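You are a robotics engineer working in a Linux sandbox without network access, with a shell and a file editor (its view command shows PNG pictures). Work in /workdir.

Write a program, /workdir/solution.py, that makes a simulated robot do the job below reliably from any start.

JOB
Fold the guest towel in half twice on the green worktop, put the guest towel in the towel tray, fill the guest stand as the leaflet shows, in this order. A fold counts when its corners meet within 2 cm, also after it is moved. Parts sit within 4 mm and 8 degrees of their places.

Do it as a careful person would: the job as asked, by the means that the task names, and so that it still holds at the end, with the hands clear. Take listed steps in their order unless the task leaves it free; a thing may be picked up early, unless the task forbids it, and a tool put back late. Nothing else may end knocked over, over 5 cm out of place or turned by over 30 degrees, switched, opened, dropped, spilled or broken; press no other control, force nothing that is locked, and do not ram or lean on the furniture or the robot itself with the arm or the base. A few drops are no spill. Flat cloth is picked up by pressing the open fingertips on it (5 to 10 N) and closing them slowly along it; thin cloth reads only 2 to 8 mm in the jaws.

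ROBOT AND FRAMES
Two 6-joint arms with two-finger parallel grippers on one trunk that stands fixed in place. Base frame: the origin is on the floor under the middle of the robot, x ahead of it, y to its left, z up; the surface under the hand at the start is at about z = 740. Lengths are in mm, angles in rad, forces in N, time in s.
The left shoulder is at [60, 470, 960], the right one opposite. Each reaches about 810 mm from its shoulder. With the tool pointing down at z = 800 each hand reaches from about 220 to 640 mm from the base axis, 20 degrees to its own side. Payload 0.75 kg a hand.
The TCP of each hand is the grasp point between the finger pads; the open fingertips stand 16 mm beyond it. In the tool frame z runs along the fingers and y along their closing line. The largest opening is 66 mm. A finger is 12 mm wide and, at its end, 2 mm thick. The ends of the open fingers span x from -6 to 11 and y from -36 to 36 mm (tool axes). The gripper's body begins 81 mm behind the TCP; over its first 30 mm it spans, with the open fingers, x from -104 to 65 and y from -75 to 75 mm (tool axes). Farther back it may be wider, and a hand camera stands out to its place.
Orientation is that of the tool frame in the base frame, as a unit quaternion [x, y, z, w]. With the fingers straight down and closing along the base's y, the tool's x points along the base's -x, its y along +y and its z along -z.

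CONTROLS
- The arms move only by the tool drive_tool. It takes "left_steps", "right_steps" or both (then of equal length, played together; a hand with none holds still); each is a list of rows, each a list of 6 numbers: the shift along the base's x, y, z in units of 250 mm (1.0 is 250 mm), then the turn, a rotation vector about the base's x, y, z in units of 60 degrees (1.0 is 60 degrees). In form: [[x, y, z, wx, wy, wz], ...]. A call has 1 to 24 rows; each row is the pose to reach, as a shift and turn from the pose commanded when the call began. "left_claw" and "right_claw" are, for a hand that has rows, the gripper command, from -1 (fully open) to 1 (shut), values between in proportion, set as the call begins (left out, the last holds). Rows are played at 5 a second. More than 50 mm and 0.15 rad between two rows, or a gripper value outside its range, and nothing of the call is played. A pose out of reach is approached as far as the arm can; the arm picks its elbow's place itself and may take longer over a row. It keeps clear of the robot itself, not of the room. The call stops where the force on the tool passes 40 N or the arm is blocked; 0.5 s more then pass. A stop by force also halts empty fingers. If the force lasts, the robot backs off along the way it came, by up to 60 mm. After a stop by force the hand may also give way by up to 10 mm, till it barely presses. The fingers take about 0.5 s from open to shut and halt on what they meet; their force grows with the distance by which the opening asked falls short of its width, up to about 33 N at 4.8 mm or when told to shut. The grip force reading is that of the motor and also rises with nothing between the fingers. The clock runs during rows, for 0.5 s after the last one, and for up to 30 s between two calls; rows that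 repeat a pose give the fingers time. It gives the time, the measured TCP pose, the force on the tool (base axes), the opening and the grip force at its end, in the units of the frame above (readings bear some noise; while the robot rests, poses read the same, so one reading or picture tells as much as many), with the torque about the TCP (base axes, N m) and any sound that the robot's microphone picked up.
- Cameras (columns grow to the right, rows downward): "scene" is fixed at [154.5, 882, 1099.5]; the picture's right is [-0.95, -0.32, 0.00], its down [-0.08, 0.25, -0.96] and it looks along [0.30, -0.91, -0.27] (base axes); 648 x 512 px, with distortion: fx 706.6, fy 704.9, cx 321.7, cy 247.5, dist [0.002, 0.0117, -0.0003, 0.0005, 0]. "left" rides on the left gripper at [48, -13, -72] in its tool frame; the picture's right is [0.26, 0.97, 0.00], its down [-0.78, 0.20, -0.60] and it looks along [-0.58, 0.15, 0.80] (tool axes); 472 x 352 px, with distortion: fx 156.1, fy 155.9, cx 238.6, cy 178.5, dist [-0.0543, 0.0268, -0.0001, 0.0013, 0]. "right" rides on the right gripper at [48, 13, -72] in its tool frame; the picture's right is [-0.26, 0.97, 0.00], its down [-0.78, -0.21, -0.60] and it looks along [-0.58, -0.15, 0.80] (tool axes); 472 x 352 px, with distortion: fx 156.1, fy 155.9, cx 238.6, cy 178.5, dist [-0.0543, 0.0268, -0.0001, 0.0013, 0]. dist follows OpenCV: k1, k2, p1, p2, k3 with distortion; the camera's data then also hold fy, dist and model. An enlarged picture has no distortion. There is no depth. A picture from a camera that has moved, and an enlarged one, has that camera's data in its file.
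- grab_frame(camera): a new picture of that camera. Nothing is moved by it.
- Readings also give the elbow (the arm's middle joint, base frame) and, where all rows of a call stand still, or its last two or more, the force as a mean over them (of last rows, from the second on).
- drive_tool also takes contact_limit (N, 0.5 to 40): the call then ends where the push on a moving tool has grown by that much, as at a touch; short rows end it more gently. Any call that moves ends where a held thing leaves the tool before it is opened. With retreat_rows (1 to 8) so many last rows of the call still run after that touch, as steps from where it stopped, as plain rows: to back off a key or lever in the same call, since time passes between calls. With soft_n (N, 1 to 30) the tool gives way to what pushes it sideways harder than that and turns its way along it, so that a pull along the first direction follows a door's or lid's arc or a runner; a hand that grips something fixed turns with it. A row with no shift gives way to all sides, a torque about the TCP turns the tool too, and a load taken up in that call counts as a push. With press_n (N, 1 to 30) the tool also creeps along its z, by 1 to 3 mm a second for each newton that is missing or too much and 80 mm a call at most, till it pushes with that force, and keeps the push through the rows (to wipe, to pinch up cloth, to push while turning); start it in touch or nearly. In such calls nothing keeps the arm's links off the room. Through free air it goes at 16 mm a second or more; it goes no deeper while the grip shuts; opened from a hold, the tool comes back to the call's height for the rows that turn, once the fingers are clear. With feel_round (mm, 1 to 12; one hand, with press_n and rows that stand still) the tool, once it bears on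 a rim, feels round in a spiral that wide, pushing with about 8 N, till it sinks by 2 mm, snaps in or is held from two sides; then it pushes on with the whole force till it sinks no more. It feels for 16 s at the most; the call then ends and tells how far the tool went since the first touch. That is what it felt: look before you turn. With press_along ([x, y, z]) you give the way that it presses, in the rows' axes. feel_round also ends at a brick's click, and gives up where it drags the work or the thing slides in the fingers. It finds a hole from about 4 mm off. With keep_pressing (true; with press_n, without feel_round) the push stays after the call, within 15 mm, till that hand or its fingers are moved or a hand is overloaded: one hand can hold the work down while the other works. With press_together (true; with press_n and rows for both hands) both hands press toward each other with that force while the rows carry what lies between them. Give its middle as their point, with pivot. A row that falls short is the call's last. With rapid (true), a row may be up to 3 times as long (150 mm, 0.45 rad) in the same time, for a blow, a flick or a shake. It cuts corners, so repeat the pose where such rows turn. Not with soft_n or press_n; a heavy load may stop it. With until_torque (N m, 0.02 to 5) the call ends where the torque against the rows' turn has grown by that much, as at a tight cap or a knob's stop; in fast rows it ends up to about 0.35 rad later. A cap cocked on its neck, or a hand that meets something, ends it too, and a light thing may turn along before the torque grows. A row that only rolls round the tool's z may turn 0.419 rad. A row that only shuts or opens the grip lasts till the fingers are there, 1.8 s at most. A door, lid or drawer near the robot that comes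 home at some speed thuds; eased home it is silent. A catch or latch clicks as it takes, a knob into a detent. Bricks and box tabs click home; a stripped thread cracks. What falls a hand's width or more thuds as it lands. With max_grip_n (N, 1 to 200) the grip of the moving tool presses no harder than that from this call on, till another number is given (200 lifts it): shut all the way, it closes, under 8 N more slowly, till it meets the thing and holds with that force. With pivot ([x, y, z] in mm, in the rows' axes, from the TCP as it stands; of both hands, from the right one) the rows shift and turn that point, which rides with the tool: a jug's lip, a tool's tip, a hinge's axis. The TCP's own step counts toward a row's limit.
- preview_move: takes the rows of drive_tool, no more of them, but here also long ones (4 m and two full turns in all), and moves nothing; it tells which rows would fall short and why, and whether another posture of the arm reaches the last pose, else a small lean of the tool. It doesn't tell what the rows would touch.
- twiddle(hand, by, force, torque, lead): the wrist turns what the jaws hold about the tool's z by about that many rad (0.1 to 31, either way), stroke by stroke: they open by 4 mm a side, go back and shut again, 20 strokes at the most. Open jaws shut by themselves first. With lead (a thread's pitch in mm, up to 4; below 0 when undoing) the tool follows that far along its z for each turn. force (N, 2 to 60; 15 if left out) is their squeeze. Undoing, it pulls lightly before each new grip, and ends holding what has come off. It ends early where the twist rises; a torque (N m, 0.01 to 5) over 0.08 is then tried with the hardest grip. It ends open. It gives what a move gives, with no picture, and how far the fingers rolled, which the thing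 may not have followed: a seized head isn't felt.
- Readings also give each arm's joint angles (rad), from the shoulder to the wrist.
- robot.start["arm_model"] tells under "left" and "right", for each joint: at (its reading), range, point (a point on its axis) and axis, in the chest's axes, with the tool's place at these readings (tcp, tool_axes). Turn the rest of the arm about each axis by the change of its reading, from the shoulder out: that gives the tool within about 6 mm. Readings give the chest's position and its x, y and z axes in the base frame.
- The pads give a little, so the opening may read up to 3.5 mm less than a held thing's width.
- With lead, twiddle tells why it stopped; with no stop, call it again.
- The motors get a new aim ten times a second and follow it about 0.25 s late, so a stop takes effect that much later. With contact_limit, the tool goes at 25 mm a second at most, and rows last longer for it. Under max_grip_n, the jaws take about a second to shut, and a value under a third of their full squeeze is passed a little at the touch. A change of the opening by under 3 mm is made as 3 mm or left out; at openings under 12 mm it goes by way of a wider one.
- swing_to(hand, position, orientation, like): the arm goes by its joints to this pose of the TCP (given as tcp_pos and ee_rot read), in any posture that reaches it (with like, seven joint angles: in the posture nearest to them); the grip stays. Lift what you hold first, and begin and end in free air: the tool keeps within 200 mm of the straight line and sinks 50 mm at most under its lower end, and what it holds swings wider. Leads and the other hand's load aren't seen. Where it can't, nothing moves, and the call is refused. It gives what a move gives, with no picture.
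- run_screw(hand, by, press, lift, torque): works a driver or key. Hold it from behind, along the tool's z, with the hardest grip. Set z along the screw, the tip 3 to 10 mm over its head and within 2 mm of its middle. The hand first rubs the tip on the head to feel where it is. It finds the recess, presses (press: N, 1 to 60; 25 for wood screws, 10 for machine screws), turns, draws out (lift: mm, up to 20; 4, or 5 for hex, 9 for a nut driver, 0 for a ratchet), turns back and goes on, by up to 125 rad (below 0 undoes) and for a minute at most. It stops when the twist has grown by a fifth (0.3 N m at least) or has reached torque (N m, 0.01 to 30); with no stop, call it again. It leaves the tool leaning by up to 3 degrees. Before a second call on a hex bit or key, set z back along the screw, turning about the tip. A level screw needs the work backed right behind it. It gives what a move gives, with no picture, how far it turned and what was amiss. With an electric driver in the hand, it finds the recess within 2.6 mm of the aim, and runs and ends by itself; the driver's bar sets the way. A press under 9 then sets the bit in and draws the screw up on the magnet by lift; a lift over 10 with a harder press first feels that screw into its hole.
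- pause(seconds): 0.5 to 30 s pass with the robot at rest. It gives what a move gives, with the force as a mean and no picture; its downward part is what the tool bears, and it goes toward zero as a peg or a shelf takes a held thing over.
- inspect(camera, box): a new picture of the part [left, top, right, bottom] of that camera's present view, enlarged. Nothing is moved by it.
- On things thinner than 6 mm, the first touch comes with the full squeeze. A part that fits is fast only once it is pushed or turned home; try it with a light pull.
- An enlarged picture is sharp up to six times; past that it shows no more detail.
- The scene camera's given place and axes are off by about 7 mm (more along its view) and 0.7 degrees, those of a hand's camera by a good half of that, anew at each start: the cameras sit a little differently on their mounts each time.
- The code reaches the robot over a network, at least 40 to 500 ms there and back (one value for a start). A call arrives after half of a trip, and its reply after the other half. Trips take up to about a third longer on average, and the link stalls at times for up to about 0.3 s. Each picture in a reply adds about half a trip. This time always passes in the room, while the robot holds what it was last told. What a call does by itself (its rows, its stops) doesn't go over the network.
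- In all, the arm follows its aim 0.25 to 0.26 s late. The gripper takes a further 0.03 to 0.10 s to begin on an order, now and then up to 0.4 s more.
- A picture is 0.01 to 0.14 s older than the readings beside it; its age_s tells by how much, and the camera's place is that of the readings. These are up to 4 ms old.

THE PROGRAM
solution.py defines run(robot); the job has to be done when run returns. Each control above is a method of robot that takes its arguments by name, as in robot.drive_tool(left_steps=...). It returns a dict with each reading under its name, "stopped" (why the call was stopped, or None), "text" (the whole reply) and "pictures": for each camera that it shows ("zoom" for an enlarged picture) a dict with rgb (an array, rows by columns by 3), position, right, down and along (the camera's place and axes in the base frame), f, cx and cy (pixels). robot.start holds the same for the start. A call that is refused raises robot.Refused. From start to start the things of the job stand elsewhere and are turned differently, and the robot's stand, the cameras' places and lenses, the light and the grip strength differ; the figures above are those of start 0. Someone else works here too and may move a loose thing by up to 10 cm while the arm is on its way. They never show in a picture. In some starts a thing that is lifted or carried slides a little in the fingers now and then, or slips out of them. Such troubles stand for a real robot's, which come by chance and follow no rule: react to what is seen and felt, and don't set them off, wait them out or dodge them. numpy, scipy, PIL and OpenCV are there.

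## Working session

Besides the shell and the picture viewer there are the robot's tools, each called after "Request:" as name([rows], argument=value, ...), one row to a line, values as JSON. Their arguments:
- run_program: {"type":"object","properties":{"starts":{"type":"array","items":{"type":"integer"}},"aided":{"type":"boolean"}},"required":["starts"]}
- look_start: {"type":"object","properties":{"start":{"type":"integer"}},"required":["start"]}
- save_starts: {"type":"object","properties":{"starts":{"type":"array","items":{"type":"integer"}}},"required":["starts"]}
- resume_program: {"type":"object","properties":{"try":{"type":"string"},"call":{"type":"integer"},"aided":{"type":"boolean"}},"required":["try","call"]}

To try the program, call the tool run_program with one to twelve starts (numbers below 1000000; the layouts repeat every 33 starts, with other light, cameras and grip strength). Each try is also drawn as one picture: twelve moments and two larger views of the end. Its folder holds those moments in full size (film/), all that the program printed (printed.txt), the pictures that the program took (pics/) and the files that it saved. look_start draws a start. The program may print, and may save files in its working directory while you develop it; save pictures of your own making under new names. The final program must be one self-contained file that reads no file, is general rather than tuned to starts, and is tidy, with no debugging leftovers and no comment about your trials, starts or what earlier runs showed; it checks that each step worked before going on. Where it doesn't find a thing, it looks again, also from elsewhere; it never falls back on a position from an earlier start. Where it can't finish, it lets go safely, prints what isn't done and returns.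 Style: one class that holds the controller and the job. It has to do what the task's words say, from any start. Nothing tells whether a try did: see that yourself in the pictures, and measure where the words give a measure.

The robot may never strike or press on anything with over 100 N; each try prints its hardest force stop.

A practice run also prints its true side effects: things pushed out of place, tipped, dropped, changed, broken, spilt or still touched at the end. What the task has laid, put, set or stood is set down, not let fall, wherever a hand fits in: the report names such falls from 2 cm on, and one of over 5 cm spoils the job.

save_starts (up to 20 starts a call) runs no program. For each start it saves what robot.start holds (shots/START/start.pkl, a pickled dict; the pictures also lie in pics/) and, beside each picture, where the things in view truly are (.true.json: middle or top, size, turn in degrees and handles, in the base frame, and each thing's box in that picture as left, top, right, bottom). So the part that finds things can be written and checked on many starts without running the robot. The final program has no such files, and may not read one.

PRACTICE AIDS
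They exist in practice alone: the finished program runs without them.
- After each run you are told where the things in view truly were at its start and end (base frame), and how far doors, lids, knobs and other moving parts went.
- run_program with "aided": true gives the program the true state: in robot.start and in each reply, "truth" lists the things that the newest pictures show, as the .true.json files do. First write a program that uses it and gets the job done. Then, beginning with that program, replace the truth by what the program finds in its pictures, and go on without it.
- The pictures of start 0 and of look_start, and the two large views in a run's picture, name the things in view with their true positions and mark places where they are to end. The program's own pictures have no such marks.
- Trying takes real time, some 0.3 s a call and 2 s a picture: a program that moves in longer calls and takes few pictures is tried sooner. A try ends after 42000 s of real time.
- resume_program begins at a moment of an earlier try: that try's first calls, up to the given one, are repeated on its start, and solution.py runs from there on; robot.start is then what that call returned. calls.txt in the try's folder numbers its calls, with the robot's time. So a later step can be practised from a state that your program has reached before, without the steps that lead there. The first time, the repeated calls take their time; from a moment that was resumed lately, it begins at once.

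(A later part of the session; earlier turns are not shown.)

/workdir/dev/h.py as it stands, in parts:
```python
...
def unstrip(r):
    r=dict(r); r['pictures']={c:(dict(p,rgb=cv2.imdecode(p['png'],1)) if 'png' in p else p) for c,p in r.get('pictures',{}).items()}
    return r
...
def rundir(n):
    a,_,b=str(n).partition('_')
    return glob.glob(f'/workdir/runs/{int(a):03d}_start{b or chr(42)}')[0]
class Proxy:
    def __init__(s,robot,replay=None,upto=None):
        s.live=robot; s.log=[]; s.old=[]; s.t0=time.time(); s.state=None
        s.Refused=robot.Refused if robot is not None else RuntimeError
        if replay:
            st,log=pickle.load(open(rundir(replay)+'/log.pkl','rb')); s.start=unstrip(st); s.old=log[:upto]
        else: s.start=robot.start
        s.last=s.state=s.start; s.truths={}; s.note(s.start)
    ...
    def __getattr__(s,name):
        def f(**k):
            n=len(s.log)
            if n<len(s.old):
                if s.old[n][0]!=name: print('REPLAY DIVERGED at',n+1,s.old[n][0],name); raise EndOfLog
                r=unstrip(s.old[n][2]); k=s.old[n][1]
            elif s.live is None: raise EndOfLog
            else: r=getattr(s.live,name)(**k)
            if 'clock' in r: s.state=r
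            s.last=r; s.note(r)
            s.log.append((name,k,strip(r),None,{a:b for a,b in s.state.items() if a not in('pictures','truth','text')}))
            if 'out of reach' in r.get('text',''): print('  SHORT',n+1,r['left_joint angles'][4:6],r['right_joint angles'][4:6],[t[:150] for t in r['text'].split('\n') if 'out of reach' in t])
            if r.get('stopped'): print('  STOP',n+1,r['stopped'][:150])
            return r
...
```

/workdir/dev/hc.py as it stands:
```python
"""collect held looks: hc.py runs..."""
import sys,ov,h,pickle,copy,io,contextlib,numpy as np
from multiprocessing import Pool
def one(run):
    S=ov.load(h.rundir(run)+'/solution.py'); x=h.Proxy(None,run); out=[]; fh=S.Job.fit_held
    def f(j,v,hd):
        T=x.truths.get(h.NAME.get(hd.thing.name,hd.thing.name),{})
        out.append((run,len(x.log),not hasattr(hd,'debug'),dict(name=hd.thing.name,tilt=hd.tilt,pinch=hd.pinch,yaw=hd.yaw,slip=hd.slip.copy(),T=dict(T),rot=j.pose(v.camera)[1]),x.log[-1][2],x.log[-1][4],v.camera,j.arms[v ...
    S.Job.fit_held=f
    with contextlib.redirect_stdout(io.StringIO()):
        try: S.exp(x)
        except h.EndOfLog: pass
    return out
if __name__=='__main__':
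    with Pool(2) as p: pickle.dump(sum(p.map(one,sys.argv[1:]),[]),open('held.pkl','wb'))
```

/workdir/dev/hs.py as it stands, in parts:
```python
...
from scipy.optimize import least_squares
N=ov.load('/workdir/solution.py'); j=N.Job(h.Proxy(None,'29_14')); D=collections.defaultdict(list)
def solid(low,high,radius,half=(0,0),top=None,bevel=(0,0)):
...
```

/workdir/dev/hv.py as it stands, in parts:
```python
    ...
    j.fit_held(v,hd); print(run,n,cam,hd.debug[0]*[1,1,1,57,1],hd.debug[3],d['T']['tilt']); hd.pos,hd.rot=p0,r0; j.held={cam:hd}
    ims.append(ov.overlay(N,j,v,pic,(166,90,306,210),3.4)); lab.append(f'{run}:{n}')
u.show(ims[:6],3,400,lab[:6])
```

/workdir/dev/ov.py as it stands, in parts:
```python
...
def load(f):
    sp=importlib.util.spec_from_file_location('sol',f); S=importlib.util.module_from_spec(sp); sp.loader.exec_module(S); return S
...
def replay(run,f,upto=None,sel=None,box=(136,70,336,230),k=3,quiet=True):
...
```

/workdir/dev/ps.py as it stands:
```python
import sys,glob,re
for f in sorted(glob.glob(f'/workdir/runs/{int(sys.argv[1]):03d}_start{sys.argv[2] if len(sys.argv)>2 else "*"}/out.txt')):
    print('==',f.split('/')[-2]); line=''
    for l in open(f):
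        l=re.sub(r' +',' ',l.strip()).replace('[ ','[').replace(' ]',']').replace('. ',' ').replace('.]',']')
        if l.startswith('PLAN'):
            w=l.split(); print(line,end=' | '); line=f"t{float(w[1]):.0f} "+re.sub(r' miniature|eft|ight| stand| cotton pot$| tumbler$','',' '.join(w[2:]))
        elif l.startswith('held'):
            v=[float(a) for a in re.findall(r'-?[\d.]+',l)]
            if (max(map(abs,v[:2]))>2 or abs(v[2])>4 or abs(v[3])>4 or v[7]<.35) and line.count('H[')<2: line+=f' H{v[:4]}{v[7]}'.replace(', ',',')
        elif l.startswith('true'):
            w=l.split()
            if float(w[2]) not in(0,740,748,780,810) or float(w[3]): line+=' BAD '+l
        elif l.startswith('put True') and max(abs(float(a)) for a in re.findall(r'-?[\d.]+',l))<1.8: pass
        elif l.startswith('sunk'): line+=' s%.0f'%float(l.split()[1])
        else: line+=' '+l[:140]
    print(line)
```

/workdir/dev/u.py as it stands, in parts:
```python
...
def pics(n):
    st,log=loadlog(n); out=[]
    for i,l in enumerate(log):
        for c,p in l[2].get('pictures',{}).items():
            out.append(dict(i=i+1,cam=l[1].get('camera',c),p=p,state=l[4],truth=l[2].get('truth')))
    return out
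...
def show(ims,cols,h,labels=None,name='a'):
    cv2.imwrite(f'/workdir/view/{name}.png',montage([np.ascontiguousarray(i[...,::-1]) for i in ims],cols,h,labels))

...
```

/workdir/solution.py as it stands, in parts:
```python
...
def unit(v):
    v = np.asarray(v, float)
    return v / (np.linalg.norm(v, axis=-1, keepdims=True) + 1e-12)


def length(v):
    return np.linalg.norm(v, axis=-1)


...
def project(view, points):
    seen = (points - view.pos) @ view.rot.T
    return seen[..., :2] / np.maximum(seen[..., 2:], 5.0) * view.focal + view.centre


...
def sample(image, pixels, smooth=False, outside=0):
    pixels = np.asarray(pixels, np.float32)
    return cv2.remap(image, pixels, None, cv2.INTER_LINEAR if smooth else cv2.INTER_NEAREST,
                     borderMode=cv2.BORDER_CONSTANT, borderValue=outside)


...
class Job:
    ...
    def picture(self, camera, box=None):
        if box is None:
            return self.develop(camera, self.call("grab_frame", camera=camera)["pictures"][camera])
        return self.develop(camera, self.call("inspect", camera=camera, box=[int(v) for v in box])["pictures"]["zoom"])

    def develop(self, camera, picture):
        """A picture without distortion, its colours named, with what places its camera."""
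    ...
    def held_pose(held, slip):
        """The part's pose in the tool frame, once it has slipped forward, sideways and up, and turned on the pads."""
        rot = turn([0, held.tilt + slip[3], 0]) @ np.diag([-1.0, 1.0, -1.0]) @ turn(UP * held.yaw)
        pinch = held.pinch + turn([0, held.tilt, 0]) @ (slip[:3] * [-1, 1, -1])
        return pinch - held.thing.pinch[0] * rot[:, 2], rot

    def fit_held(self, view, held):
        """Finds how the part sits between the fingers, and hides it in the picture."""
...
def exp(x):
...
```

```bash
cd /workdir/dev; python3 ps.py 30
```

```text
== 030_start34
 [18 t17 r25] [] | t17 blue l 13.7 0.33 s12 s0 | t54 yellow l 9.5 0.55 s-0 | t84 red l 8.2 0.66 s0 | t113 purple l 5.5 0.77 s-1 | t147 soap r 10.9 0.55 None s0 | t175 soap l 11.7 0.33 s1 | t205 tumbler l 14.0 0.33 s-0 | t230 cotton pot l 13.1 0.33 s12 s2 | t266 tumbler cover l 13.4 0.44 s9 H[-0.1,-0.5,0.4,-11.6]0.87 H[0.1,-0.2,0.5,-11.7]0.88 s2 put True [2 -0.3 0] | t302 pot lid l 13.4 0.33 s0 [265 t333 r434] end
== 030_start39
 [21 t24 r37] [] | t24 blue l 14.1 0.33 s-1 | t58 yellow l 11.3 0.33 s0 | t92 red l 10.0 0.55 Trying again: the red miniature wasn't where it had been | t114 red l 9.8 0.55 Trying again: the red miniature wasn't where it had been | t142 red l 9.8 0.55 s13 s0 | t191 purple l 10.8 0.33 s-0 | t225 soap l 12.4 0.44 s-0 | t261 tumbler l 14.0 0.33 s-1 | t289 cotton pot l 13.1 0.33 s-0 | t321 tumbler cover l 14.2 0.33 s1 put True [4.1 -0.9 0] put True [4 -1 0] Trying again: the tumbler cover doesn't sit in its place | t355 tumbler cover l 14.2 0.33 H[3.8,-0.6,-3.1,-0.7]0.82 H[3.3,-0.5,-2.7,-0.5]0.8 s1 put True [3.6 -0.5 0] put True [3.2 -0.6 0] Trying again: the tumbler cover doesn't sit in its place | t380 tumbler cover l 14.2 0.33 H[3.3,-0.5,-3.6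,-1.6]0.82 H[3.9,-0.7,-3.9,-2.2]0.78 s3 put True [2.6 -0.5 0] | t408 pot lid l 13.5 0.33 s-0 [318 t445 r615] end
== 030_start42
 [25 t25 r37] [] | t25 blue l 14.2 0.33 s-0 | t60 yellow l 11.8 0.33 s0 | t90 red l 11.5 0.33 s-0 | t122 purple l 11.5 0.33 s12 s-1 | t168 soap l 1.6 0.33 s1 | t202 tumbler l 13.7 0.22 s1 | t231 cotton pot l 12.7 0.33 s1 | t259 tumbler cover l 13.9 0.22 s5 H[0.3,-0.7,0.1,-10.4]0.83 H[-0.0,-0.1,0.2,-10.7]0.88 s0 | t295 pot lid l 13.5 0.33 s-0 [246 t327 r400] end
== 030_start44
 [18 t21 r31] [] | t21 blue l 13.3 0.22 s-1 | t60 yellow l 10.7 0.33 s0 | t94 red l 10.8 0.33 s1 | t132 purple l 9.1 0.11 H[1.0,-0.3,2.3,-6.2]0.48 H[0.8,-0.3,1.9,-6.9]0.48 s12 s12 s14 s11 SHORT 135 [-0.143, 1.824] [-0.014, 1.304] ['left hand out of reach, approached as far as the arm can: row 6 (row 6: joint 2 at its end (1 is STOP 135 stopped in row 7 (left hand): the force on the tool passed its limit at 40 N (the readings are from after the stop); the commanded  Trying again: stopped in row 7 (left hand): the force on the tool passed its limit at 40 N (the readings are from after the stop); the comma | t193 purple l 9.2 0.11 H[-0.8,1.0,-4.1,-49.4]0.16 SHORT 139 [-0.206, 1.936] [-0.014, 1.304] ['left hand out of reach, approached as far as the arm can: row 8 (row 8: joint 2 at its end (1 is SHORT 140 [-0.209, 1.937] [-0.014, 1.304] ['left hand out of reach, approached as far as the arm can: row 1 (row 1: joint 2 at its end (1 is SHORT 141 [-0.208, 1.95] [-0.014, 1.304] ['left hand out of reach, approached as far as the arm can: row 1 (row 1: joint 2 at its end (1 is  SHORT 142 [-0.208, 1.96] [-0.014, 1.304] ['left hand out of reach, approached as far as the arm can: row 1 (row 1: joint 2 at its end (1 is  H[0.4,-0.3,11.2,-35.4]0.13 SHORT 144 [-0.206, 1.962] [-0.014, 1.304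] ['left hand out of reach, approached as far as the arm can: row 1 (row 1: joint 2 at its end (1 is SHORT 145 [-0.206, 1.962] [-0.014, 1.304] ['left hand out of reach, approached as far as the arm can: row 1 (row 1: joint 2 at its end (1 is SHORT 146 [-0.197, 1.943] [-0.014, 1.304] ['left hand out of reach, approached as far as the arm can: row 1 (row 1: joint 2 at its end (1 is SHORT 147 [-0.197, 1.943] [-0.014, 1.304] ['left hand out of reach, approached as far as the arm can: row 1 (row 1: joint 2 at its end (1 is SHORT 148 [-0.197, 1.943] [-0.014, 1.304] ['left hand out of reach, approached as far as the arm can: row 1 (row 1: joint 2 at its end (1 is SHORT 149 [-0.197, 1.937] [-0.014, 1.304] ['left hand out of reach, approached as far as the arm can: row 1 (row 1: joint 2 at its end (1 is SHORT 150 [-0.197, 1.927] [-0.014, 1.304] ['left hand out of reach, approached as far as the arm can: row 1 (row 1: joint 2 at its end (1 is SHORT 151 [-0.197, 1.925] [-0.014, 1.304] ['left hand out of reach, approached as far as the arm can: row 1 (row 1: joint 2 at its end (1 is SHORT 152 [-0.197, 1.925] [-0.014, 1.304] ['left hand out of reach, approached as far as the arm can: row 1 (row 1: joint 2 at its end (1 is SHORT 153 [-0.201, 1.915] [-0.014, 1.304] ['left hand out of reach, approached as far as the arm can: row 1 (row 1: joint 2 at its end (1 is STOP 153 stopped in row 2 (left hand): the force on the tool passed its limit at 40 N (the readings are from after the stop); the commanded  Trying again: stopped in row 2 (left hand): the force on the tool passed its limit at 40 N (the readings are from after the stop); the comma | t215 purple l 9.2 0.11 H[0.2,2.8,2.6,-30.3]0.38 SHORT 157 [-0.227, 1.953] [-0.014, 1.304] ['left hand out of reach, approached as far as the arm can: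 row 6 (row 6: joint 2 at its end (1 is SHORT 158 [-0.229, 1.951] [-0.014, 1.304] ['left hand out of reach, approached as far as the arm can: row 1 (row 1: joint 2 at its end (1 is SHORT 159 [-0.232, 1.957] [-0.014, 1.304] ['left hand out of reach, approached as far as the arm can: row 1 (row 1: joint 2 at its end (1 is SHORT 160 [-0.23, 1.957] [-0.014, 1.304] ['left hand out of reach, approached as far as the arm can: row 1 (row 1: joint 2 at its end (1 is  H[0.2,2.4,1.1,-28.7]0.46 SHORT 162 [-0.23, 1.953] [-0.014, 1.304] ['left hand out of reach, approached as far as the arm can: row 1 (row 1: joint 2 at its end (1 is  SHORT 163 [-0.234, 1.95] [-0.014, 1.304] ['left hand out of reach, approached as far as the arm can: row 1 (row 1: joint 2 at its end (1 is  SHORT 164 [-0.236, 1.948] [-0.014, 1.304] ['left hand out of reach, approached as far as the arm can: row 1 (row 1: joint 2 at its end (1 is SHORT 165 [-0.241, 1.937] [-0.014, 1.304] ['left hand out of reach, approached as far as the arm can: row 1 (row 1: joint 2 at its end (1 is SHORT 166 [-0.243, 1.936] [-0.014, 1.304] ['left hand out of reach, approached as far as the arm can: row 1 (row 1: joint 2 at its end (1 is SHORT 167 [-0.243, 1.936] [-0.014, 1.304] ['left hand out of reach, approached as far as the arm can: row 1 (row 1: joint 2 at its end (1 is SHORT 168 [-0.243, 1.936] [-0.014, 1.304] ['left hand out of reach, approached as far as the arm can: row 1 (row 1: joint 2 at its end (1 is SHORT 169 [-0.243, 1.934] [-0.014, 1.304] ['left hand out of reach, approached as far as the arm can: row 1 (row 1: joint 2 at its end (1 is SHORT 170 [-0.243, 1.934] [-0.014, 1.304] ['left hand out of reach, approached as far as the arm can: row 1 (row 1: joint 2 at its end (1 is SHORT 171 [-0.244, 1.943] [-0.014, 1.304] ['left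 hand out of reach, approached as far as the arm can: row 1 (row 1: joint 2 at its end (1 is SHORT 172 [-0.244, 1.944] [-0.014, 1.304] ['left hand out of reach, approached as far as the arm can: row 1 (row 1: joint 2 at its end (1 is SHORT 173 [-0.244, 1.943] [-0.014, 1.304] ['left hand out of reach, approached as far as the arm can: row 1 (row 1: joint 2 at its end (1 is SHORT 174 [-0.246, 1.948] [-0.014, 1.304] ['left hand out of reach, approached as far as the arm can: row 1 (row 1: joint 2 at its end (1 is SHORT 175 [-0.248, 1.948] [-0.014, 1.304] ['left hand out of reach, approached as far as the arm can: row 1 (row 1: joint 2 at its end (1 is SHORT 176 [-0.248, 1.96] [-0.014, 1.304] ['left hand out of reach, approached as far as the arm can: row 1 (row 1: joint 2 at its end (1 is  SHORT 177 [-0.25, 1.97] [-0.014, 1.304] ['left hand out of reach, approached as far as the arm can: row 1 (row 1: joint 2 at its end (1 is a SHORT 178 [-0.251, 1.974] [-0.014, 1.304] ['left hand out of reach, approached as far as the arm can: row 1 (row 1: joint 2 at its end (1 is STOP 178 stopped in row 2 (left hand): the force on the tool passed its limit at 40 N (the readings are from after the stop); the commanded  Trying again: stopped in row 2 (left hand): the force on the tool passed its limit at 40 N (the readings are from after the stop); the comma | t245 purple l 10.6 0.11 SHORT 180 [-0.283, 2.196] [-0.014, 1.304] ['left hand out of reach, approached as far as the arm can: row 1 (row 1: joint 5 at its end (1 is H[0.3,2.2,2.3,-30.1]0.42 H[-0.0,1.9,11.0,-40.8]0.33 Trying again: the stand wasn't where it had been | t260 purple l 10.6 0.11 H[0.2,2.3,1.8,-29.6]0.42 H[0.2,2.2,2.0,-30.2]0.37 SHORT 195 [-0.367, 1.82] [-0.34, 0.792] ['left hand out of reach, approached as far as the arm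 can: row 10 (row 10: joint 2 at its end (1 is SHORT 196 [-0.367, 1.812] [-0.34, 0.792] ['left hand out of reach, approached as far as the arm can: row 1 (row 1: joint 2 at its end (1 is  SHORT 197 [-0.367, 1.806] [-0.34, 0.792] ['left hand out of reach, approached as far as the arm can: row 1 (row 1: joint 2 at its end (1 is  SHORT 198 [-0.363, 1.801] [-0.34, 0.792] ['left hand out of reach, approached as far as the arm can: row 3 (row 3: joint 2 at its end (1 is  SHORT 199 [-0.363, 1.796] [-0.34, 0.792] ['left hand out of reach, approached as far as the arm can: row 1 (row 1: joint 2 at its end (1 is  SHORT 200 [-0.363, 1.796] [-0.34, 0.792] ['left hand out of reach, approached as far as the arm can: row 1 (row 1: joint 2 at its end (1 is  SHORT 201 [-0.363, 1.789] [-0.34, 0.792] ['left hand out of reach, approached as far as the arm can: row 1 (row 1: joint 2 at its end (1 is  SHORT 202 [-0.363, 1.775] [-0.34, 0.792] ['left hand out of reach, approached as far as the arm can: row 1 (row 1: joint 2 at its end (1 is  SHORT 203 [-0.361, 1.775] [-0.34, 0.792] ['left hand out of reach, approached as far as the arm can: row 1 (row 1: joint 2 at its end (1 is  SHORT 204 [-0.361, 1.775] [-0.34, 0.792] ['left hand out of reach, approached as far as the arm can: row 1 (row 1: joint 2 at its end (1 is  SHORT 205 [-0.361, 1.773] [-0.34, 0.792] ['left hand out of reach, approached as far as the arm can: row 1 (row 1: joint 2 at its end (1 is  SHORT 206 [-0.361, 1.772] [-0.34, 0.792] ['left hand out of reach, approached as far as the arm can: row 1 (row 1: joint 2 at its end (1 is  SHORT 207 [-0.361, 1.759] [-0.34, 0.792] ['left hand out of reach, approached as far as the arm can: row 1 (row 1: joint 2 at its end (1 is  SHORT 208 [-0.361, 1.756] [-0.34, 0.792] ['left hand out of reach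, approached as far as the arm can: row 1 (row 1: joint 2 at its end (1 is  SHORT 210 [-0.361, 1.756] [-0.34, 0.792] ['left hand out of reach, approached as far as the arm can: row 1 (row 1: joint 2 at its end (1 is  SHORT 211 [-0.365, 1.752] [-0.337, 0.792] ['left hand out of reach, approached as far as the arm can: row 1 (row 1: joint 2 at its end (1 is STOP 211 stopped in row 2 (left hand): the force on the tool passed its limit at 40 N (the readings are from after the stop); the commanded  Trying again: stopped in row 2 (left hand): the force on the tool passed its limit at 40 N (the readings are from after the stop); the comma | t290 purple l 10.6 0.11 H[0.3,2.6,8.1,-39.3]0.3 SHORT 215 [-0.466, 1.923] [-0.337, 0.792] ['left hand out of reach, approached as far as the arm can: row 6 (row 6: joint 2 at its end (1 is SHORT 216 [-0.466, 1.922] [-0.337, 0.792] ['left hand out of reach, approached as far as the arm can: row 1 (row 1: joint 2 at its end (1 is SHORT 217 [-0.466, 1.922] [-0.337, 0.792] ['left hand out of reach, approached as far as the arm can: row 1 (row 1: joint 2 at its end (1 is H[0.1,2.3,9.1,-39.1]0.25 SHORT 219 [-0.466, 1.923] [-0.337, 0.792] ['left hand out of reach, approached as far as the arm can: row 1 (row 1: joint 2 at its end (1 is SHORT 220 [-0.469, 1.922] [-0.337, 0.792] ['left hand out of reach, approached as far as the arm can: row 1 (row 1: joint 2 at its end (1 is SHORT 221 [-0.469, 1.906] [-0.337, 0.792] ['left hand out of reach, approached as far as the arm can: row 1 (row 1: joint 2 at its end (1 is SHORT 222 [-0.471, 1.906] [-0.337, 0.792] ['left hand out of reach, approached as far as the arm can: row 1 (row 1: joint 2 at its end (1 is SHORT 223 [-0.469, 1.897] [-0.337, 0.792] ['left hand out of reach, approached as far as the arm can: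 row 1 (row 1: joint 2 at its end (1 is SHORT 224 [-0.468, 1.89] [-0.337, 0.792] ['left hand out of reach, approached as far as the arm can: row 1 (row 1: joint 2 at its end (1 is  SHORT 225 [-0.466, 1.887] [-0.337, 0.792] ['left hand out of reach, approached as far as the arm can: row 1 (row 1: joint 2 at its end (1 is SHORT 226 [-0.468, 1.883] [-0.337, 0.792] ['left hand out of reach, approached as far as the arm can: row 1 (row 1: joint 2 at its end (1 is SHORT 227 [-0.469, 1.876] [-0.337, 0.792] ['left hand out of reach, approached as far as the arm can: row 1 (row 1: joint 2 at its end (1 is SHORT 228 [-0.468, 1.874] [-0.337, 0.792] ['left hand out of reach, approached as far as the arm can: row 1 (row 1: joint 2 at its end (1 is Trying again: out of reach, approached as far as the arm can: row 1 (row 1: joint 2 at its end (1 is at the shoulder); short by 32.0 mm and  | t309 purple l 10.5 0.11 H[-0.0,2.5,8.8,-40.0]0.33 SHORT 232 [-0.492, 1.901] [-0.337, 0.792] ['left hand out of reach, approached as far as the arm can: row 5 (row 5: joint 2 at its end (1 is SHORT 233 [-0.496, 1.911] [-0.337, 0.792] ['left hand out of reach, approached as far as the arm can: row 1 (row 1: joint 2 at its end (1 is SHORT 234 [-0.497, 1.916] [-0.337, 0.792] ['left hand out of reach, approached as far as the arm can: row 1 (row 1: joint 2 at its end (1 is SHORT 235 [-0.496, 1.923] [-0.337, 0.792] ['left hand out of reach, approached as far as the arm can: row 1 (row 1: joint 2 at its end (1 is H[0.3,0.3,2.4,-31.1]0.28 SHORT 237 [-0.466, 1.89] [-0.337, 0.792] ['left hand out of reach, approached as far as the arm can: row 6 (row 6: joint 2 at its end (1 is  SHORT 238 [-0.461, 1.887] [-0.337, 0.792] ['left hand out of reach, approached as far as the arm can: row 1 (row 1: joint 2 at its end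 (1 is SHORT 239 [-0.457, 1.885] [-0.337, 0.792] ['left hand out of reach, approached as far as the arm can: row 1 (row 1: joint 2 at its end (1 is SHORT 240 [-0.454, 1.874] [-0.337, 0.792] ['left hand out of reach, approached as far as the arm can: row 1 (row 1: joint 2 at its end (1 is SHORT 241 [-0.447, 1.862] [-0.337, 0.792] ['left hand out of reach, approached as far as the arm can: row 1 (row 1: joint 2 at its end (1 is SHORT 242 [-0.44, 1.861] [-0.337, 0.792] ['left hand out of reach, approached as far as the arm can: row 1 (row 1: joint 2 at its end (1 is  SHORT 243 [-0.438, 1.862] [-0.337, 0.792] ['left hand out of reach, approached as far as the arm can: row 1 (row 1: joint 2 at its end (1 is SHORT 244 [-0.428, 1.857] [-0.337, 0.792] ['left hand out of reach, approached as far as the arm can: row 1 (row 1: joint 2 at its end (1 is SHORT 245 [-0.422, 1.84] [-0.337, 0.792] ['left hand out of reach, approached as far as the arm can: row 1 (row 1: joint 2 at its end (1 is  SHORT 246 [-0.421, 1.831] [-0.337, 0.792] ['left hand out of reach, approached as far as the arm can: row 1 (row 1: joint 2 at its end (1 is SHORT 247 [-0.417, 1.831] [-0.337, 0.792] ['left hand out of reach, approached as far as the arm can: row 1 (row 1: joint 2 at its end (1 is SHORT 248 [-0.415, 1.826] [-0.337, 0.792] ['left hand out of reach, approached as far as the arm can: row 1 (row 1: joint 2 at its end (1 is SHORT 249 [-0.412, 1.824] [-0.337, 0.792] ['left hand out of reach, approached as far as the arm can: row 1 (row 1: joint 2 at its end (1 is SHORT 250 [-0.408, 1.819] [-0.337, 0.792] ['left hand out of reach, approached as far as the arm can: row 1 (row 1: joint 2 at its end (1 is SHORT 251 [-0.407, 1.81] [-0.337, 0.792] ['left hand out of reach, approached as far as the arm can: row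 1 (row 1: joint 2 at its end (1 is  SHORT 252 [-0.407, 1.81] [-0.337, 0.792] ['left hand out of reach, approached as far as the arm can: row 1 (row 1: joint 2 at its end (1 is  STOP 252 stopped in row 2 (left hand): the force on the tool passed its limit at 41 N (the readings are from after the stop); the commanded  Trying again: stopped in row 2 (left hand): the force on the tool passed its limit at 41 N (the readings are from after the stop); the comma | t337 purple l 10.5 0.11 H[0.2,1.0,5.7,-36.4]0.31 SHORT 256 [-0.44, 1.915] [-0.337, 0.792] ['left hand out of reach, approached as far as the arm can: row 6 (row 6: joint 2 at its end (1 is  SHORT 257 [-0.452, 1.915] [-0.337, 0.792] ['left hand out of reach, approached as far as the arm can: row 1 (row 1: joint 2 at its end (1 is SHORT 258 [-0.45, 1.913] [-0.337, 0.792] ['left hand out of reach, approached as far as the arm can: row 1 (row 1: joint 2 at its end (1 is  H[-0.2,0.5,-0.9,-37.0]0.36 SHORT 260 [-0.45, 1.913] [-0.337, 0.792] ['left hand out of reach, approached as far as the arm can: row 1 (row 1: joint 2 at its end (1 is  SHORT 261 [-0.45, 1.904] [-0.337, 0.792] ['left hand out of reach, approached as far as the arm can: row 1 (row 1: joint 2 at its end (1 is  SHORT 262 [-0.45, 1.904] [-0.337, 0.792] ['left hand out of reach, approached as far as the arm can: row 1 (row 1: joint 2 at its end (1 is  SHORT 263 [-0.45, 1.904] [-0.337, 0.792] ['left hand out of reach, approached as far as the arm can: row 1 (row 1: joint 2 at its end (1 is  SHORT 264 [-0.45, 1.899] [-0.337, 0.792] ['left hand out of reach, approached as far as the arm can: row 1 (row 1: joint 2 at its end (1 is  SHORT 265 [-0.45, 1.897] [-0.337, 0.792] ['left hand out of reach, approached as far as the arm can: row 1 (row 1: joint 2 at its end (1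 is  SHORT 266 [-0.45, 1.892] [-0.337, 0.792] ['left hand out of reach, approached as far as the arm can: row 1 (row 1: joint 2 at its end (1 is  SHORT 267 [-0.45, 1.89] [-0.337, 0.792] ['left hand out of reach, approached as far as the arm can: row 1 (row 1: joint 2 at its end (1 is a SHORT 268 [-0.45, 1.873] [-0.337, 0.792] ['left hand out of reach, approached as far as the arm can: row 1 (row 1: joint 2 at its end (1 is  SHORT 269 [-0.45, 1.871] [-0.337, 0.792] ['left hand out of reach, approached as far as the arm can: row 1 (row 1: joint 2 at its end (1 is  SHORT 270 [-0.45, 1.864] [-0.337, 0.792] ['left hand out of reach, approached as far as the arm can: row 1 (row 1: joint 2 at its end (1 is  SHORT 271 [-0.45, 1.866] [-0.337, 0.792] ['left hand out of reach, approached as far as the arm can: row 1 (row 1: joint 2 at its end (1 is  SHORT 272 [-0.449, 1.866] [-0.337, 0.792] ['left hand out of reach, approached as far as the arm can: row 1 (row 1: joint 2 at its end (1 is SHORT 273 [-0.445, 1.864] [-0.337, 0.792] ['left hand out of reach, approached as far as the arm can: row 1 (row 1: joint 2 at its end (1 is SHORT 274 [-0.443, 1.861] [-0.337, 0.792] ['left hand out of reach, approached as far as the arm can: row 1 (row 1: joint 2 at its end (1 is SHORT 275 [-0.44, 1.861] [-0.337, 0.792] ['left hand out of reach, approached as far as the arm can: row 1 (row 1: joint 2 at its end (1 is  SHORT 276 [-0.435, 1.857] [-0.337, 0.792] ['left hand out of reach, approached as far as the arm can: row 1 (row 1: joint 2 at its end (1 is STOP 276 stopped in row 2 (left hand): the force on the tool passed its limit at 40 N (the readings are from after the stop); the commanded  Trying again: stopped in row 2 (left hand): the force on the tool passed its limit at 40 N (the readings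 are from after the stop); the comma | t363 purple l 10.5 0.11 H[-0.6,0.2,-6.0,-44.1]0.21 SHORT 280 [-0.463, 1.955] [-0.337, 0.792] ['left hand out of reach, approached as far as the arm can: row 7 (row 7: joint 2 at its end (1 is SHORT 281 [-0.461, 1.955] [-0.337, 0.792] ['left hand out of reach, approached as far as the arm can: row 1 (row 1: joint 2 at its end (1 is SHORT 282 [-0.461, 1.955] [-0.337, 0.792] ['left hand out of reach, approached as far as the arm can: row 1 (row 1: joint 2 at its end (1 is H[-0.0,0.1,-18.3,-33.3]0.05 SHORT 284 [-0.461, 1.953] [-0.337, 0.792] ['left hand out of reach, approached as far as the arm can: row 1 (row 1: joint 2 at its end (1 is SHORT 285 [-0.459, 1.95] [-0.337, 0.792] ['left hand out of reach, approached as far as the arm can: row 1 (row 1: joint 2 at its end (1 is  SHORT 286 [-0.457, 1.934] [-0.337, 0.792] ['left hand out of reach, approached as far as the arm can: row 1 (row 1: joint 2 at its end (1 is SHORT 287 [-0.456, 1.929] [-0.337, 0.792] ['left hand out of reach, approached as far as the arm can: row 1 (row 1: joint 2 at its end (1 is SHORT 288 [-0.456, 1.922] [-0.337, 0.792] ['left hand out of reach, approached as far as the arm can: row 1 (row 1: joint 2 at its end (1 is SHORT 289 [-0.456, 1.922] [-0.337, 0.792] ['left hand out of reach, approached as far as the arm can: row 1 (row 1: joint 2 at its end (1 is SHORT 290 [-0.456, 1.922] [-0.337, 0.792] ['left hand out of reach, approached as far as the arm can: row 1 (row 1: joint 2 at its end (1 is SHORT 291 [-0.456, 1.913] [-0.337, 0.792] ['left hand out of reach, approached as far as the arm can: row 1 (row 1: joint 2 at its end (1 is SHORT 292 [-0.45, 1.902] [-0.337, 0.792] ['left hand out of reach, approached as far as the arm can: row 1 (row 1: joint 2 at its end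 (1 is  SHORT 293 [-0.452, 1.908] [-0.337, 0.792] ['left hand out of reach, approached as far as the arm can: row 1 (row 1: joint 2 at its end (1 is SHORT 294 [-0.45, 1.904] [-0.337, 0.792] ['left hand out of reach, approached as far as the arm can: row 1 (row 1: joint 2 at its end (1 is  SHORT 295 [-0.45, 1.904] [-0.337, 0.792] ['left hand out of reach, approached as far as the arm can: row 1 (row 1: joint 2 at its end (1 is  SHORT 296 [-0.45, 1.902] [-0.337, 0.792] ['left hand out of reach, approached as far as the arm can: row 1 (row 1: joint 2 at its end (1 is  SHORT 297 [-0.449, 1.892] [-0.337, 0.792] ['left hand out of reach, approached as far as the arm can: row 1 (row 1: joint 2 at its end (1 is SHORT 298 [-0.449, 1.901] [-0.337, 0.792] ['left hand out of reach, approached as far as the arm can: row 1 (row 1: joint 2 at its end (1 is SHORT 299 [-0.447, 1.897] [-0.337, 0.792] ['left hand out of reach, approached as far as the arm can: row 1 (row 1: joint 2 at its end (1 is SHORT 300 [-0.447, 1.892] [-0.337, 0.792] ['left hand out of reach, approached as far as the arm can: row 1 (row 1: joint 2 at its end (1 is SHORT 301 [-0.443, 1.892] [-0.337, 0.792] ['left hand out of reach, approached as far as the arm can: row 1 (row 1: joint 2 at its end (1 is SHORT 302 [-0.443, 1.895] [-0.337, 0.792] ['left hand out of reach, approached as far as the arm can: row 1 (row 1: joint 2 at its end (1 is SHORT 303 [-0.443, 1.888] [-0.337, 0.792] ['left hand out of reach, approached as far as the arm can: row 1 (row 1: joint 2 at its end (1 is STOP 303 stopped in row 2 (left hand): the force on the tool passed its limit at 40 N (the readings are from after the stop); the commanded  Trying again: stopped in row 2 (left hand): the force on the tool passed its limit at 40 N (the readings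 are from after the stop); the comma [304 t394 r651] TROUBLE the purple miniature doesn't get to its place [304 t394 r651] end
== 030_start49
 [18 t18 r32] [] | t18 blue l 11.8 0.33 s-1 | t53 yellow l 11.4 0.33 Trying again: the yellow miniature has been moved | t57 yellow l 11.4 0.33 s0 | t84 red l 11.1 0.33 s0 | t119 purple l 10.4 0.44 s11 s-1 | t164 soap l 8.3 0.0 None s0 | t192 soap l 11.2 0.0 s1 | t224 tumbler l 14.0 0.33 s-0 | t251 cotton pot l 13.0 0.33 s-0 | t276 tumbler cover l 14.2 0.33 s10 s7 H[-0.3,-0.1,0.8,-10.4]0.78 H[-0.4,-0.0,1.1,-9.6]0.82 s9 s-1 | t330 pot lid l 13.5 0.33 s-0 [280 t361 r512] end
== 030_start53
 [18 t20 r32] [] | t20 blue l 12.9 0.44 s-0 | t59 yellow l 11.3 0.33 s2 | t91 red r 11.2 0.66 None s-1 | t126 red l 10.2 0.44 s12 s0 | t175 purple l 8.7 0.66 s0 | t204 soap l 10.7 0.44 None s2 | t232 soap l 12.9 0.33 s14 s0 | t277 tumbler l 14.0 0.33 s-0 | t308 cotton pot l 13.1 0.33 s0 | t341 tumbler cover l 13.5 0.33 Trying again: the stand wasn't where it had been | t369 tumbler cover l 14.2 0.33 s2 | t386 pot lid l 13.5 0.33 s-0 [294 t422 r608] end
== 030_start55
 [18 t18 r32] [] | t18 blue l 13.5 0.44 s-0 | t53 yellow l 11.5 0.33 s1 | t83 red l 10.7 0.44 s0 put False [0.9 1.2 0] put False [1.1 1.2 0] Trying again: the red miniature doesn't sit in its place | t112 red l 10.2 0.44 H[0.5,-0.1,-6.3,-0.6]0.69 H[0.5,-0.6,-6.3,-0.9]0.74 s3 put False [-1.3 -0.5 0] put False [-1 -2.2 0] Trying again: the red miniature doesn't sit in its place | t141 red l 10.2 0.44 s1 | t165 purple l 9.7 0.55 s-0 | t195 soap l 11.8 0.33 s13 s0 | t239 tumbler l 14.0 0.33 Trying again: the tumbler wasn't where it had been | t244 tumbler l 12.8 0.33 s-0 | t272 cotton pot l 13.0 0.33 H[-2.0,-0.1,-10.2,2.6]0.28 H[-0.5,-0.2,-16.4,0.9]0.61 s2 | t300 tumbler cover l 13.9 0.22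 s2 | t330 pot lid l 13.5 0.33 s9 s1 [301 t372 r504] end
== 030_start60
 [25 t23 r39] [] | t23 blue l 13.4 0.33 s12 s-0 | t63 yellow l 11.5 0.33 s11 s0 | t102 red l 11.2 0.33 s0 | t132 purple l 10.5 0.44 s0 | t165 soap l 9.7 0.55 None s-1 | t193 soap l 13.4 0.33 s14 s1 | t233 tumbler l 14.0 0.33 s-0 | t263 cotton pot l 13.0 0.33 s1 | t292 tumbler cover l 9.0 0.66 Trying again: the stand wasn't where it had been [273 t332 r453] TROUBLE the stand isn't to be seen [273 t332 r453] end
```

```bash
cd /workdir/dev; python3 - <<'E'
s=open('h.py').read()
s=s.replace("if 'out of reach' in r.get('text',''): print('  SHORT',n+1,r['left_joint angles'][4:6],r['right_joint angles'][4:6],[t[:150] for t in r['text'].split('\\n') if 'out of reach' in t])",
"if 'out of reach' in r.get('text','') and s.__dict__.setdefault('shorts',0)<6: s.shorts+=1; print('  SHORT',n+1,[t[:1]+t[t.index('(row'):].replace('(1 is at the shoulder)','')[:80] for t in r['text'].split('\\n') if 'out of reach' in t and '(row' in t])")
s=s.replace("r['stopped'][:150]","r['stopped'][11:75]")
open('h.py','w').write(s)
s=open('ps.py').read()
s=s.replace("print(line,end=' | ')","print(line[:260] if not re.fullmatch(r't\\d+ [a-z ]+ [lr] [\\d.-]+ [\\d.]+( None)? s-?\\d',line) else '.',end=' | ')").replace("    print(line)\n","    print(line[-500:])\n").replace("l[:140]","l[:90]")
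open('ps.py','w').write(s)
E
cat > q.py <<'E'
import ov,u,h
from multiprocessing import Pool
def f(a):
    run,upto,name,lo=a
    o=ov.replay(run,h.rundir(run)+'/solution.py',upto,lambda j,n:n>=lo,box=(116,50,356,230),k=2)
    return [(f'{run}:{n}',o[n]) for n in o]
import pickle
for r,t0,t1 in(('30_44',140,190),('30_39',92,114),('30_55',100,112),('30_60',300,312)):
    st,log=pickle.load(open(h.rundir(r)+'/log.pkl','rb')); print(r,[(i+1,int(l[4]['clock'])) for i,l in enumerate(log) if l[0]=='grab_frame' and t0<=l[4]['clock']<=t1])
E
python3 q.py
```

```text
30_44 [(99, 148), (101, 151), (103, 153), (107, 157), (110, 161), (115, 167), (118, 170), (123, 176), (125, 178), (132, 187), (134, 188)]
30_39 [(66, 92), (68, 97), (70, 100), (73, 104), (74, 104), (76, 109), (77, 109), (79, 113), (80, 113)]
30_55 [(79, 100), (81, 101), (87, 109), (89, 110)]
30_60 [(253, 307), (255, 309)]
```

```bash
cd /workdir/dev; cat > mv.py <<'E'
"""mv.py run:n,n ... overlays"""
import ov,u,h,sys
from multiprocessing import Pool
def f(a):
    run,ns=a.split(':'); ns=[int(n) for n in ns.split(',')]
    o=ov.replay(run,h.rundir(run)+'/solution.py',max(ns),ns,box=(96,30,376,240),k=1.7)
    return [(f'{run}:{n}',o[n]) for n in o]
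with Pool(2) as p: R=sum(p.map(f,sys.argv[1:]),[])
u.show([r[1] for r in R],3,357,[r[0] for r in R])
E
export OMP_NUM_THREADS=1; python3 mv.py 30_44:101,103 30_39:68 30_55:87 30_60:253,255
```

```text
(no output)
```

View /workdir/view/a.png

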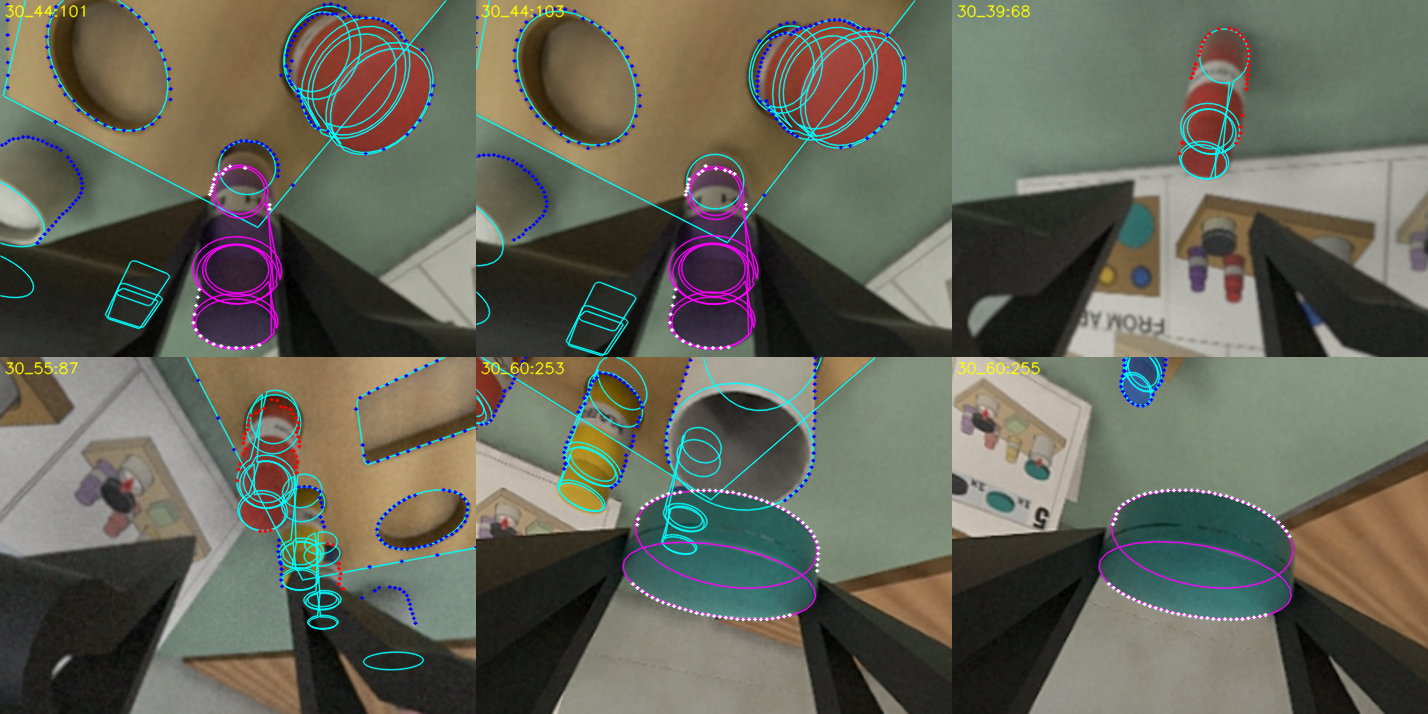

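```bash
cd /workdir/dev; export OMP_NUM_THREADS=1; cat > q.py <<'E'
import ov,h,u,pickle,numpy as np,sys,io,contextlib
N=ov.load('/workdir/solution.py'); j=N.Job(h.Proxy(None,'29_14')); P=[]
zs=np.arange(0,60,1.)
for run,n,first,d,rep,state,cam,mount,green in pickle.load(open('held.pkl','rb')):
    if 'mini' not in d['name'] or 'yel' in d['name'] or not first or d['tilt']<.25: continue
    j.state=state; j.arms[cam].mount=mount; j.green=green; pic=h.unstrip(rep)['pictures'][cam]; v=j.develop(cam,pic)
    hd=N.Bag(thing=j.things[d['name']],tilt=d['tilt'],pinch=d['pinch'],yaw=d['yaw'],slip=np.zeros(5)); hd.pos,hd.rot=j.held_pose(hd,hd.slip); j.fit_held(v,hd); inner=hd.debug[5]
    c=(inner.pos-hd.pos)@hd.rot; r=N.unit(c[:2])*13; px=N.project(inner,hd.pos+np.c_[np.tile(r,(60,1)),zs]@hd.rot.T); m=N.sample(v.mix,px[None],True)[0]
    g=N.length(np.gradient(m,axis=0)*[1,1,.35])/N.length(np.gradient(px,axis=0)); P.append((8+g[8:26].argmax(),26+g[26:50].argmax()))
print(np.array(P).T)
for q in u.pics('30_44'):
    if 105<q['i']<140: print(q['i'],[(t['tilt'],t['foot_top_z'][0]) for t in q['truth'] if 'purple' in t['name']],end=' ')
x=h.Proxy(None,'30_60'); sp=N.Job.spot; st=N.Job.study; out=[]
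def spot(j,v,a,t):
    r=sp(j,v,a,t)
    if t.name=='stand' and len(x.log)>255: out.append((len(x.log),v.camera,r))
    return r
def study(j,v,*a):
    r=st(j,v,*a)
    if len(x.log)>255 and 'stand' in v.fitted: out.append((v.fitted['stand'].share,v.fitted['stand'].fit))
    return r
N.Job.spot=spot; N.Job.study=study
with contextlib.redirect_stdout(io.StringIO()): N.exp(x)
for o in out: print(o)
E
python3 q.py
```

```text
[[10 11 11  8 25 12 20  8 17 10  8 10  8  8 19  8]
 [44 30 29 44 29 29 30 44 29 29 44 30 30 44 30 30]]
107 [(8, 774.0)] 110 [(5, 770.0)] 115 [(11, 768.0)] 118 [(6, 770.0)] 123 [(4, 774.0)] 125 [(4, 766.0)] 132 [(14, 769.0)] 134 [(8, 766.0)] 138 [(48, 863.0)] (257, 'left', (np.float32(0.54954565), array([413.43, 667.88,  -0.1 ])))
(258, 'right', (np.float32(0.50560606), array([780.91, -11.96,  -1.54])))
(260, 'left', (np.float32(0.63103724), array([556.99, 259.54,  -1.66])))
(261, 'right', (np.float32(0.36402056), array([785.76, -13.03,  -1.58])))
(263, 'left', (np.float32(0.56991494), array([561.36, 260.77,  -1.66])))
(264, 'right', (np.float32(0.45764822), array([782.73,  51.47,  -1.54])))
(266, 'left', (np.float32(0.5247868), array([739.17, 636.06,  -0.1 ])))
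(267, 'right', (np.float32(0.46110046), array([777.26, 192.  ,  -1.54])))
(269, 'left', (np.float32(0.46440774), array([562.16, 256.99,  -1.7 ])))
(270, 'right', (-1.0, None))
(272, 'left', (np.float32(0.46468604), array([742.48, 683.72,  -3.14])))
(273, 'right', (np.float32(0.46427745), array([774.87, -17.52,  -1.62])))
```

```bash
cd /workdir/dev; export OMP_NUM_THREADS=1; python3 hc.py 30_44 28_5 30_60 30_55 30_49 29_5
cat > q.py <<'E'
import ov,h,u,pickle,numpy as np,sys,collections
N=ov.load('/workdir/solution.py'); j=N.Job(h.Proxy(None,'29_14')); R=collections.defaultdict(list); H={}
for run,n,first,d,rep,state,cam,mount,green in pickle.load(open('held.pkl','rb')):
    if 'mini' not in d['name'] or (run=='30_44' and n>165): continue
    j.state=state; j.arms[cam].mount=mount; j.green=green; pic=h.unstrip(rep)['pictures'][cam]; row=[]
    for m in (0,1):
        v=j.develop(cam,pic); t=j.things[d['name']]
        if m: t=N.Bag(**{**vars(t),'trim':['dark'],'pieces':[np.maximum(p,[-99,-99,29.7]) for p in t.pieces]})
        if first: H[m]=N.Bag(thing=t,tilt=d['tilt'],pinch=d['pinch'],yaw=d['yaw'],slip=np.zeros(5)); H[m].pos,H[m].rot=j.held_pose(H[m],H[m].slip)
        hd=H[m]; j.fit_held(v,hd); row+=[*(hd.slip*[1,1,1,57,1])[[0,2,3]],hd.debug[3]*10,np.degrees(np.arccos((d['rot']@hd.rot)[2,2]))]
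    if first: R[round(d['tilt']/.2)].append(row)
    if 'purple' in d['name'] and run in('30_44','28_5'): print(run,n,np.array(row[:5]).round(1),np.array(row[5:]).round(1),d['T']['tilt'])
for k in sorted(R): print(k*.2,len(R[k]),np.median(R[k],0).round(1),np.std(R[k],0).round(1))
E
python3 q.py
```

```text
30_44 99 [-0.   1.2  0.   6.6  2. ] [ 1.4  0.9 -1.9  5.1  2.6] 2
30_44 101 [ 1.1  2.2 -5.8  5.   5.8] [ 2.2  0.7 -0.4  5.9  0.4] 0
30_44 103 [ 0.8  1.9 -6.7  4.8  0.8] [ 2.   0.2 -0.5  5.8  5.5] 6
30_44 107 [ 0.7  2.1 -4.7  5.5  2.9] [ 2.5  0.6 -0.8  5.7  6.7] 8
30_44 110 [ 0.8  2.8 -8.8  4.6  4.2] [ 2.3  0.5 -0.4  6.   4.2] 5
30_44 115 [ 0.6  2.2 -1.2  4.7  5.8] [ 1.9  1.6 -0.2  5.8  6.8] 11
30_44 118 [-0.1  2.1  0.1  4.6  2.5] [ 2.5  1.1 -0.2  6.   2.3] 6
30_44 123 [0.  2.4 0.1 4.5 0.2] [ 2.4  1.4 -0.2  5.9  0.3] 4
30_44 125 [ 0.6  2.  -1.8  4.2  1.7] [ 2.   1.2 -0.2  6.2  0. ] 4
30_44 132 [ 0.   3.2 -0.1  4.8  6.1] [ 2.3  2.6 -0.2  5.4  6. ] 14
30_44 134 [ 0.1  3.2 -0.1  4.2  0.4] [ 2.9  2.3 -0.1  5.7  0.4] 8
30_44 138 [ 0.1  3.2 -0.1  1.8 12.8] [ 2.9  2.3 -0.1  0.3 12.9] 48
30_44 143 [ 0.1  3.2 -0.1  1.9 43.9] [ 2.9  2.3 -0.1  0.6 44. ] 17
30_44 156 [ 0.1  3.2 -0.1  1.8 12.6] [ -0.    0.5 -26.1   2.6  20.9] 31
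30_44 161 [  0.2   1.2 -28.5   3.5  15.3] [ -0.3  -1.  -24.2   3.7  19.1] 11
28_5 103 [-0.2  0.4 -0.3  6.5  1.4] [ 1.4 -0.4 -0.7  5.4  1.6] 2
28_5 105 [  1.5   2.8 -10.9   5.2  10.2] [ 1.4 -0.1 -0.6  6.6  0.4] 1
28_5 107 [  2.1   1.6 -10.2   5.1   1.9] [ 1.4 -0.5 -0.7  6.   7.7] 8
28_5 113 [ 2.8  0.4 -6.1  5.3  0.4] [ 1.6 -0.3 -0.5  6.1  5.8] 6
28_5 115 [ 2.6 -0.3 -4.6  4.8  1.6] [ 1.3 -0.3 -0.8  5.7  5.4] 6
28_5 118 [ 2.7 -0.1 -5.   4.9  0.4] [ 1.3 -0.3 -0.6  5.9  4.6] 5
28_5 121 [ 2.4  0.7 -6.6  5.6  1.2] [ 1.7 -0.4 -0.6  6.4  4.9] 6
28_5 123 [ 2.7 -0.1 -4.4  4.9  2.3] [ 1.5 -0.1 -0.7  5.7  6. ] 7
28_5 126 [ 2.6  0.5 -6.   5.3  0.9] [ 1.7 -0.3 -0.6  6.4  6.3] 7
28_5 132 [ 3.2  0.1 -5.8  5.4  0.4] [ 1.5  0.1 -0.8  6.3  5.4] 6
28_5 134 [ 3.   0.4 -5.7  5.4  0.1] [ 1.7  0.1 -0.8  5.5  5.1] 6
28_5 136 [ 2.4  0.9 -5.7  4.6  0.8] [ 1.7  0.1 -0.7  5.6  5.7] 7
28_5 142 [ 2.8  0.4 -5.9  5.2  0.4] [ 1.7 -0.1 -0.8  6.4  5.3] 6
0.0 1 [-0.2  0.4 -0.3  6.5  1.4  1.4 -0.4 -0.7  5.4  1.6] [0. 0. 0. 0. 0. 0. 0. 0. 0. 0.]
0.2 2 [-0.1  0.2  0.1  6.3  1.3  0.6  0.1 -0.9  4.8  1.6] [0.1 0.9 0.  0.3 0.7 0.8 0.8 1.  0.4 1. ]
0.4 19 [-0.1 -0.2 -0.   7.9  0.6  0.2 -0.  -0.   3.8  0.6] [0.3 1.5 0.3 0.9 0.8 2.2 4.4 5.5 0.6 5.4]
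0.6000000000000001 1 [ 0.1  0.5  0.1  7.1  0.6  3.8  0.7 10.4  4.2 10.4] [0. 0. 0. 0. 0. 0. 0. 0. 0. 0.]
```

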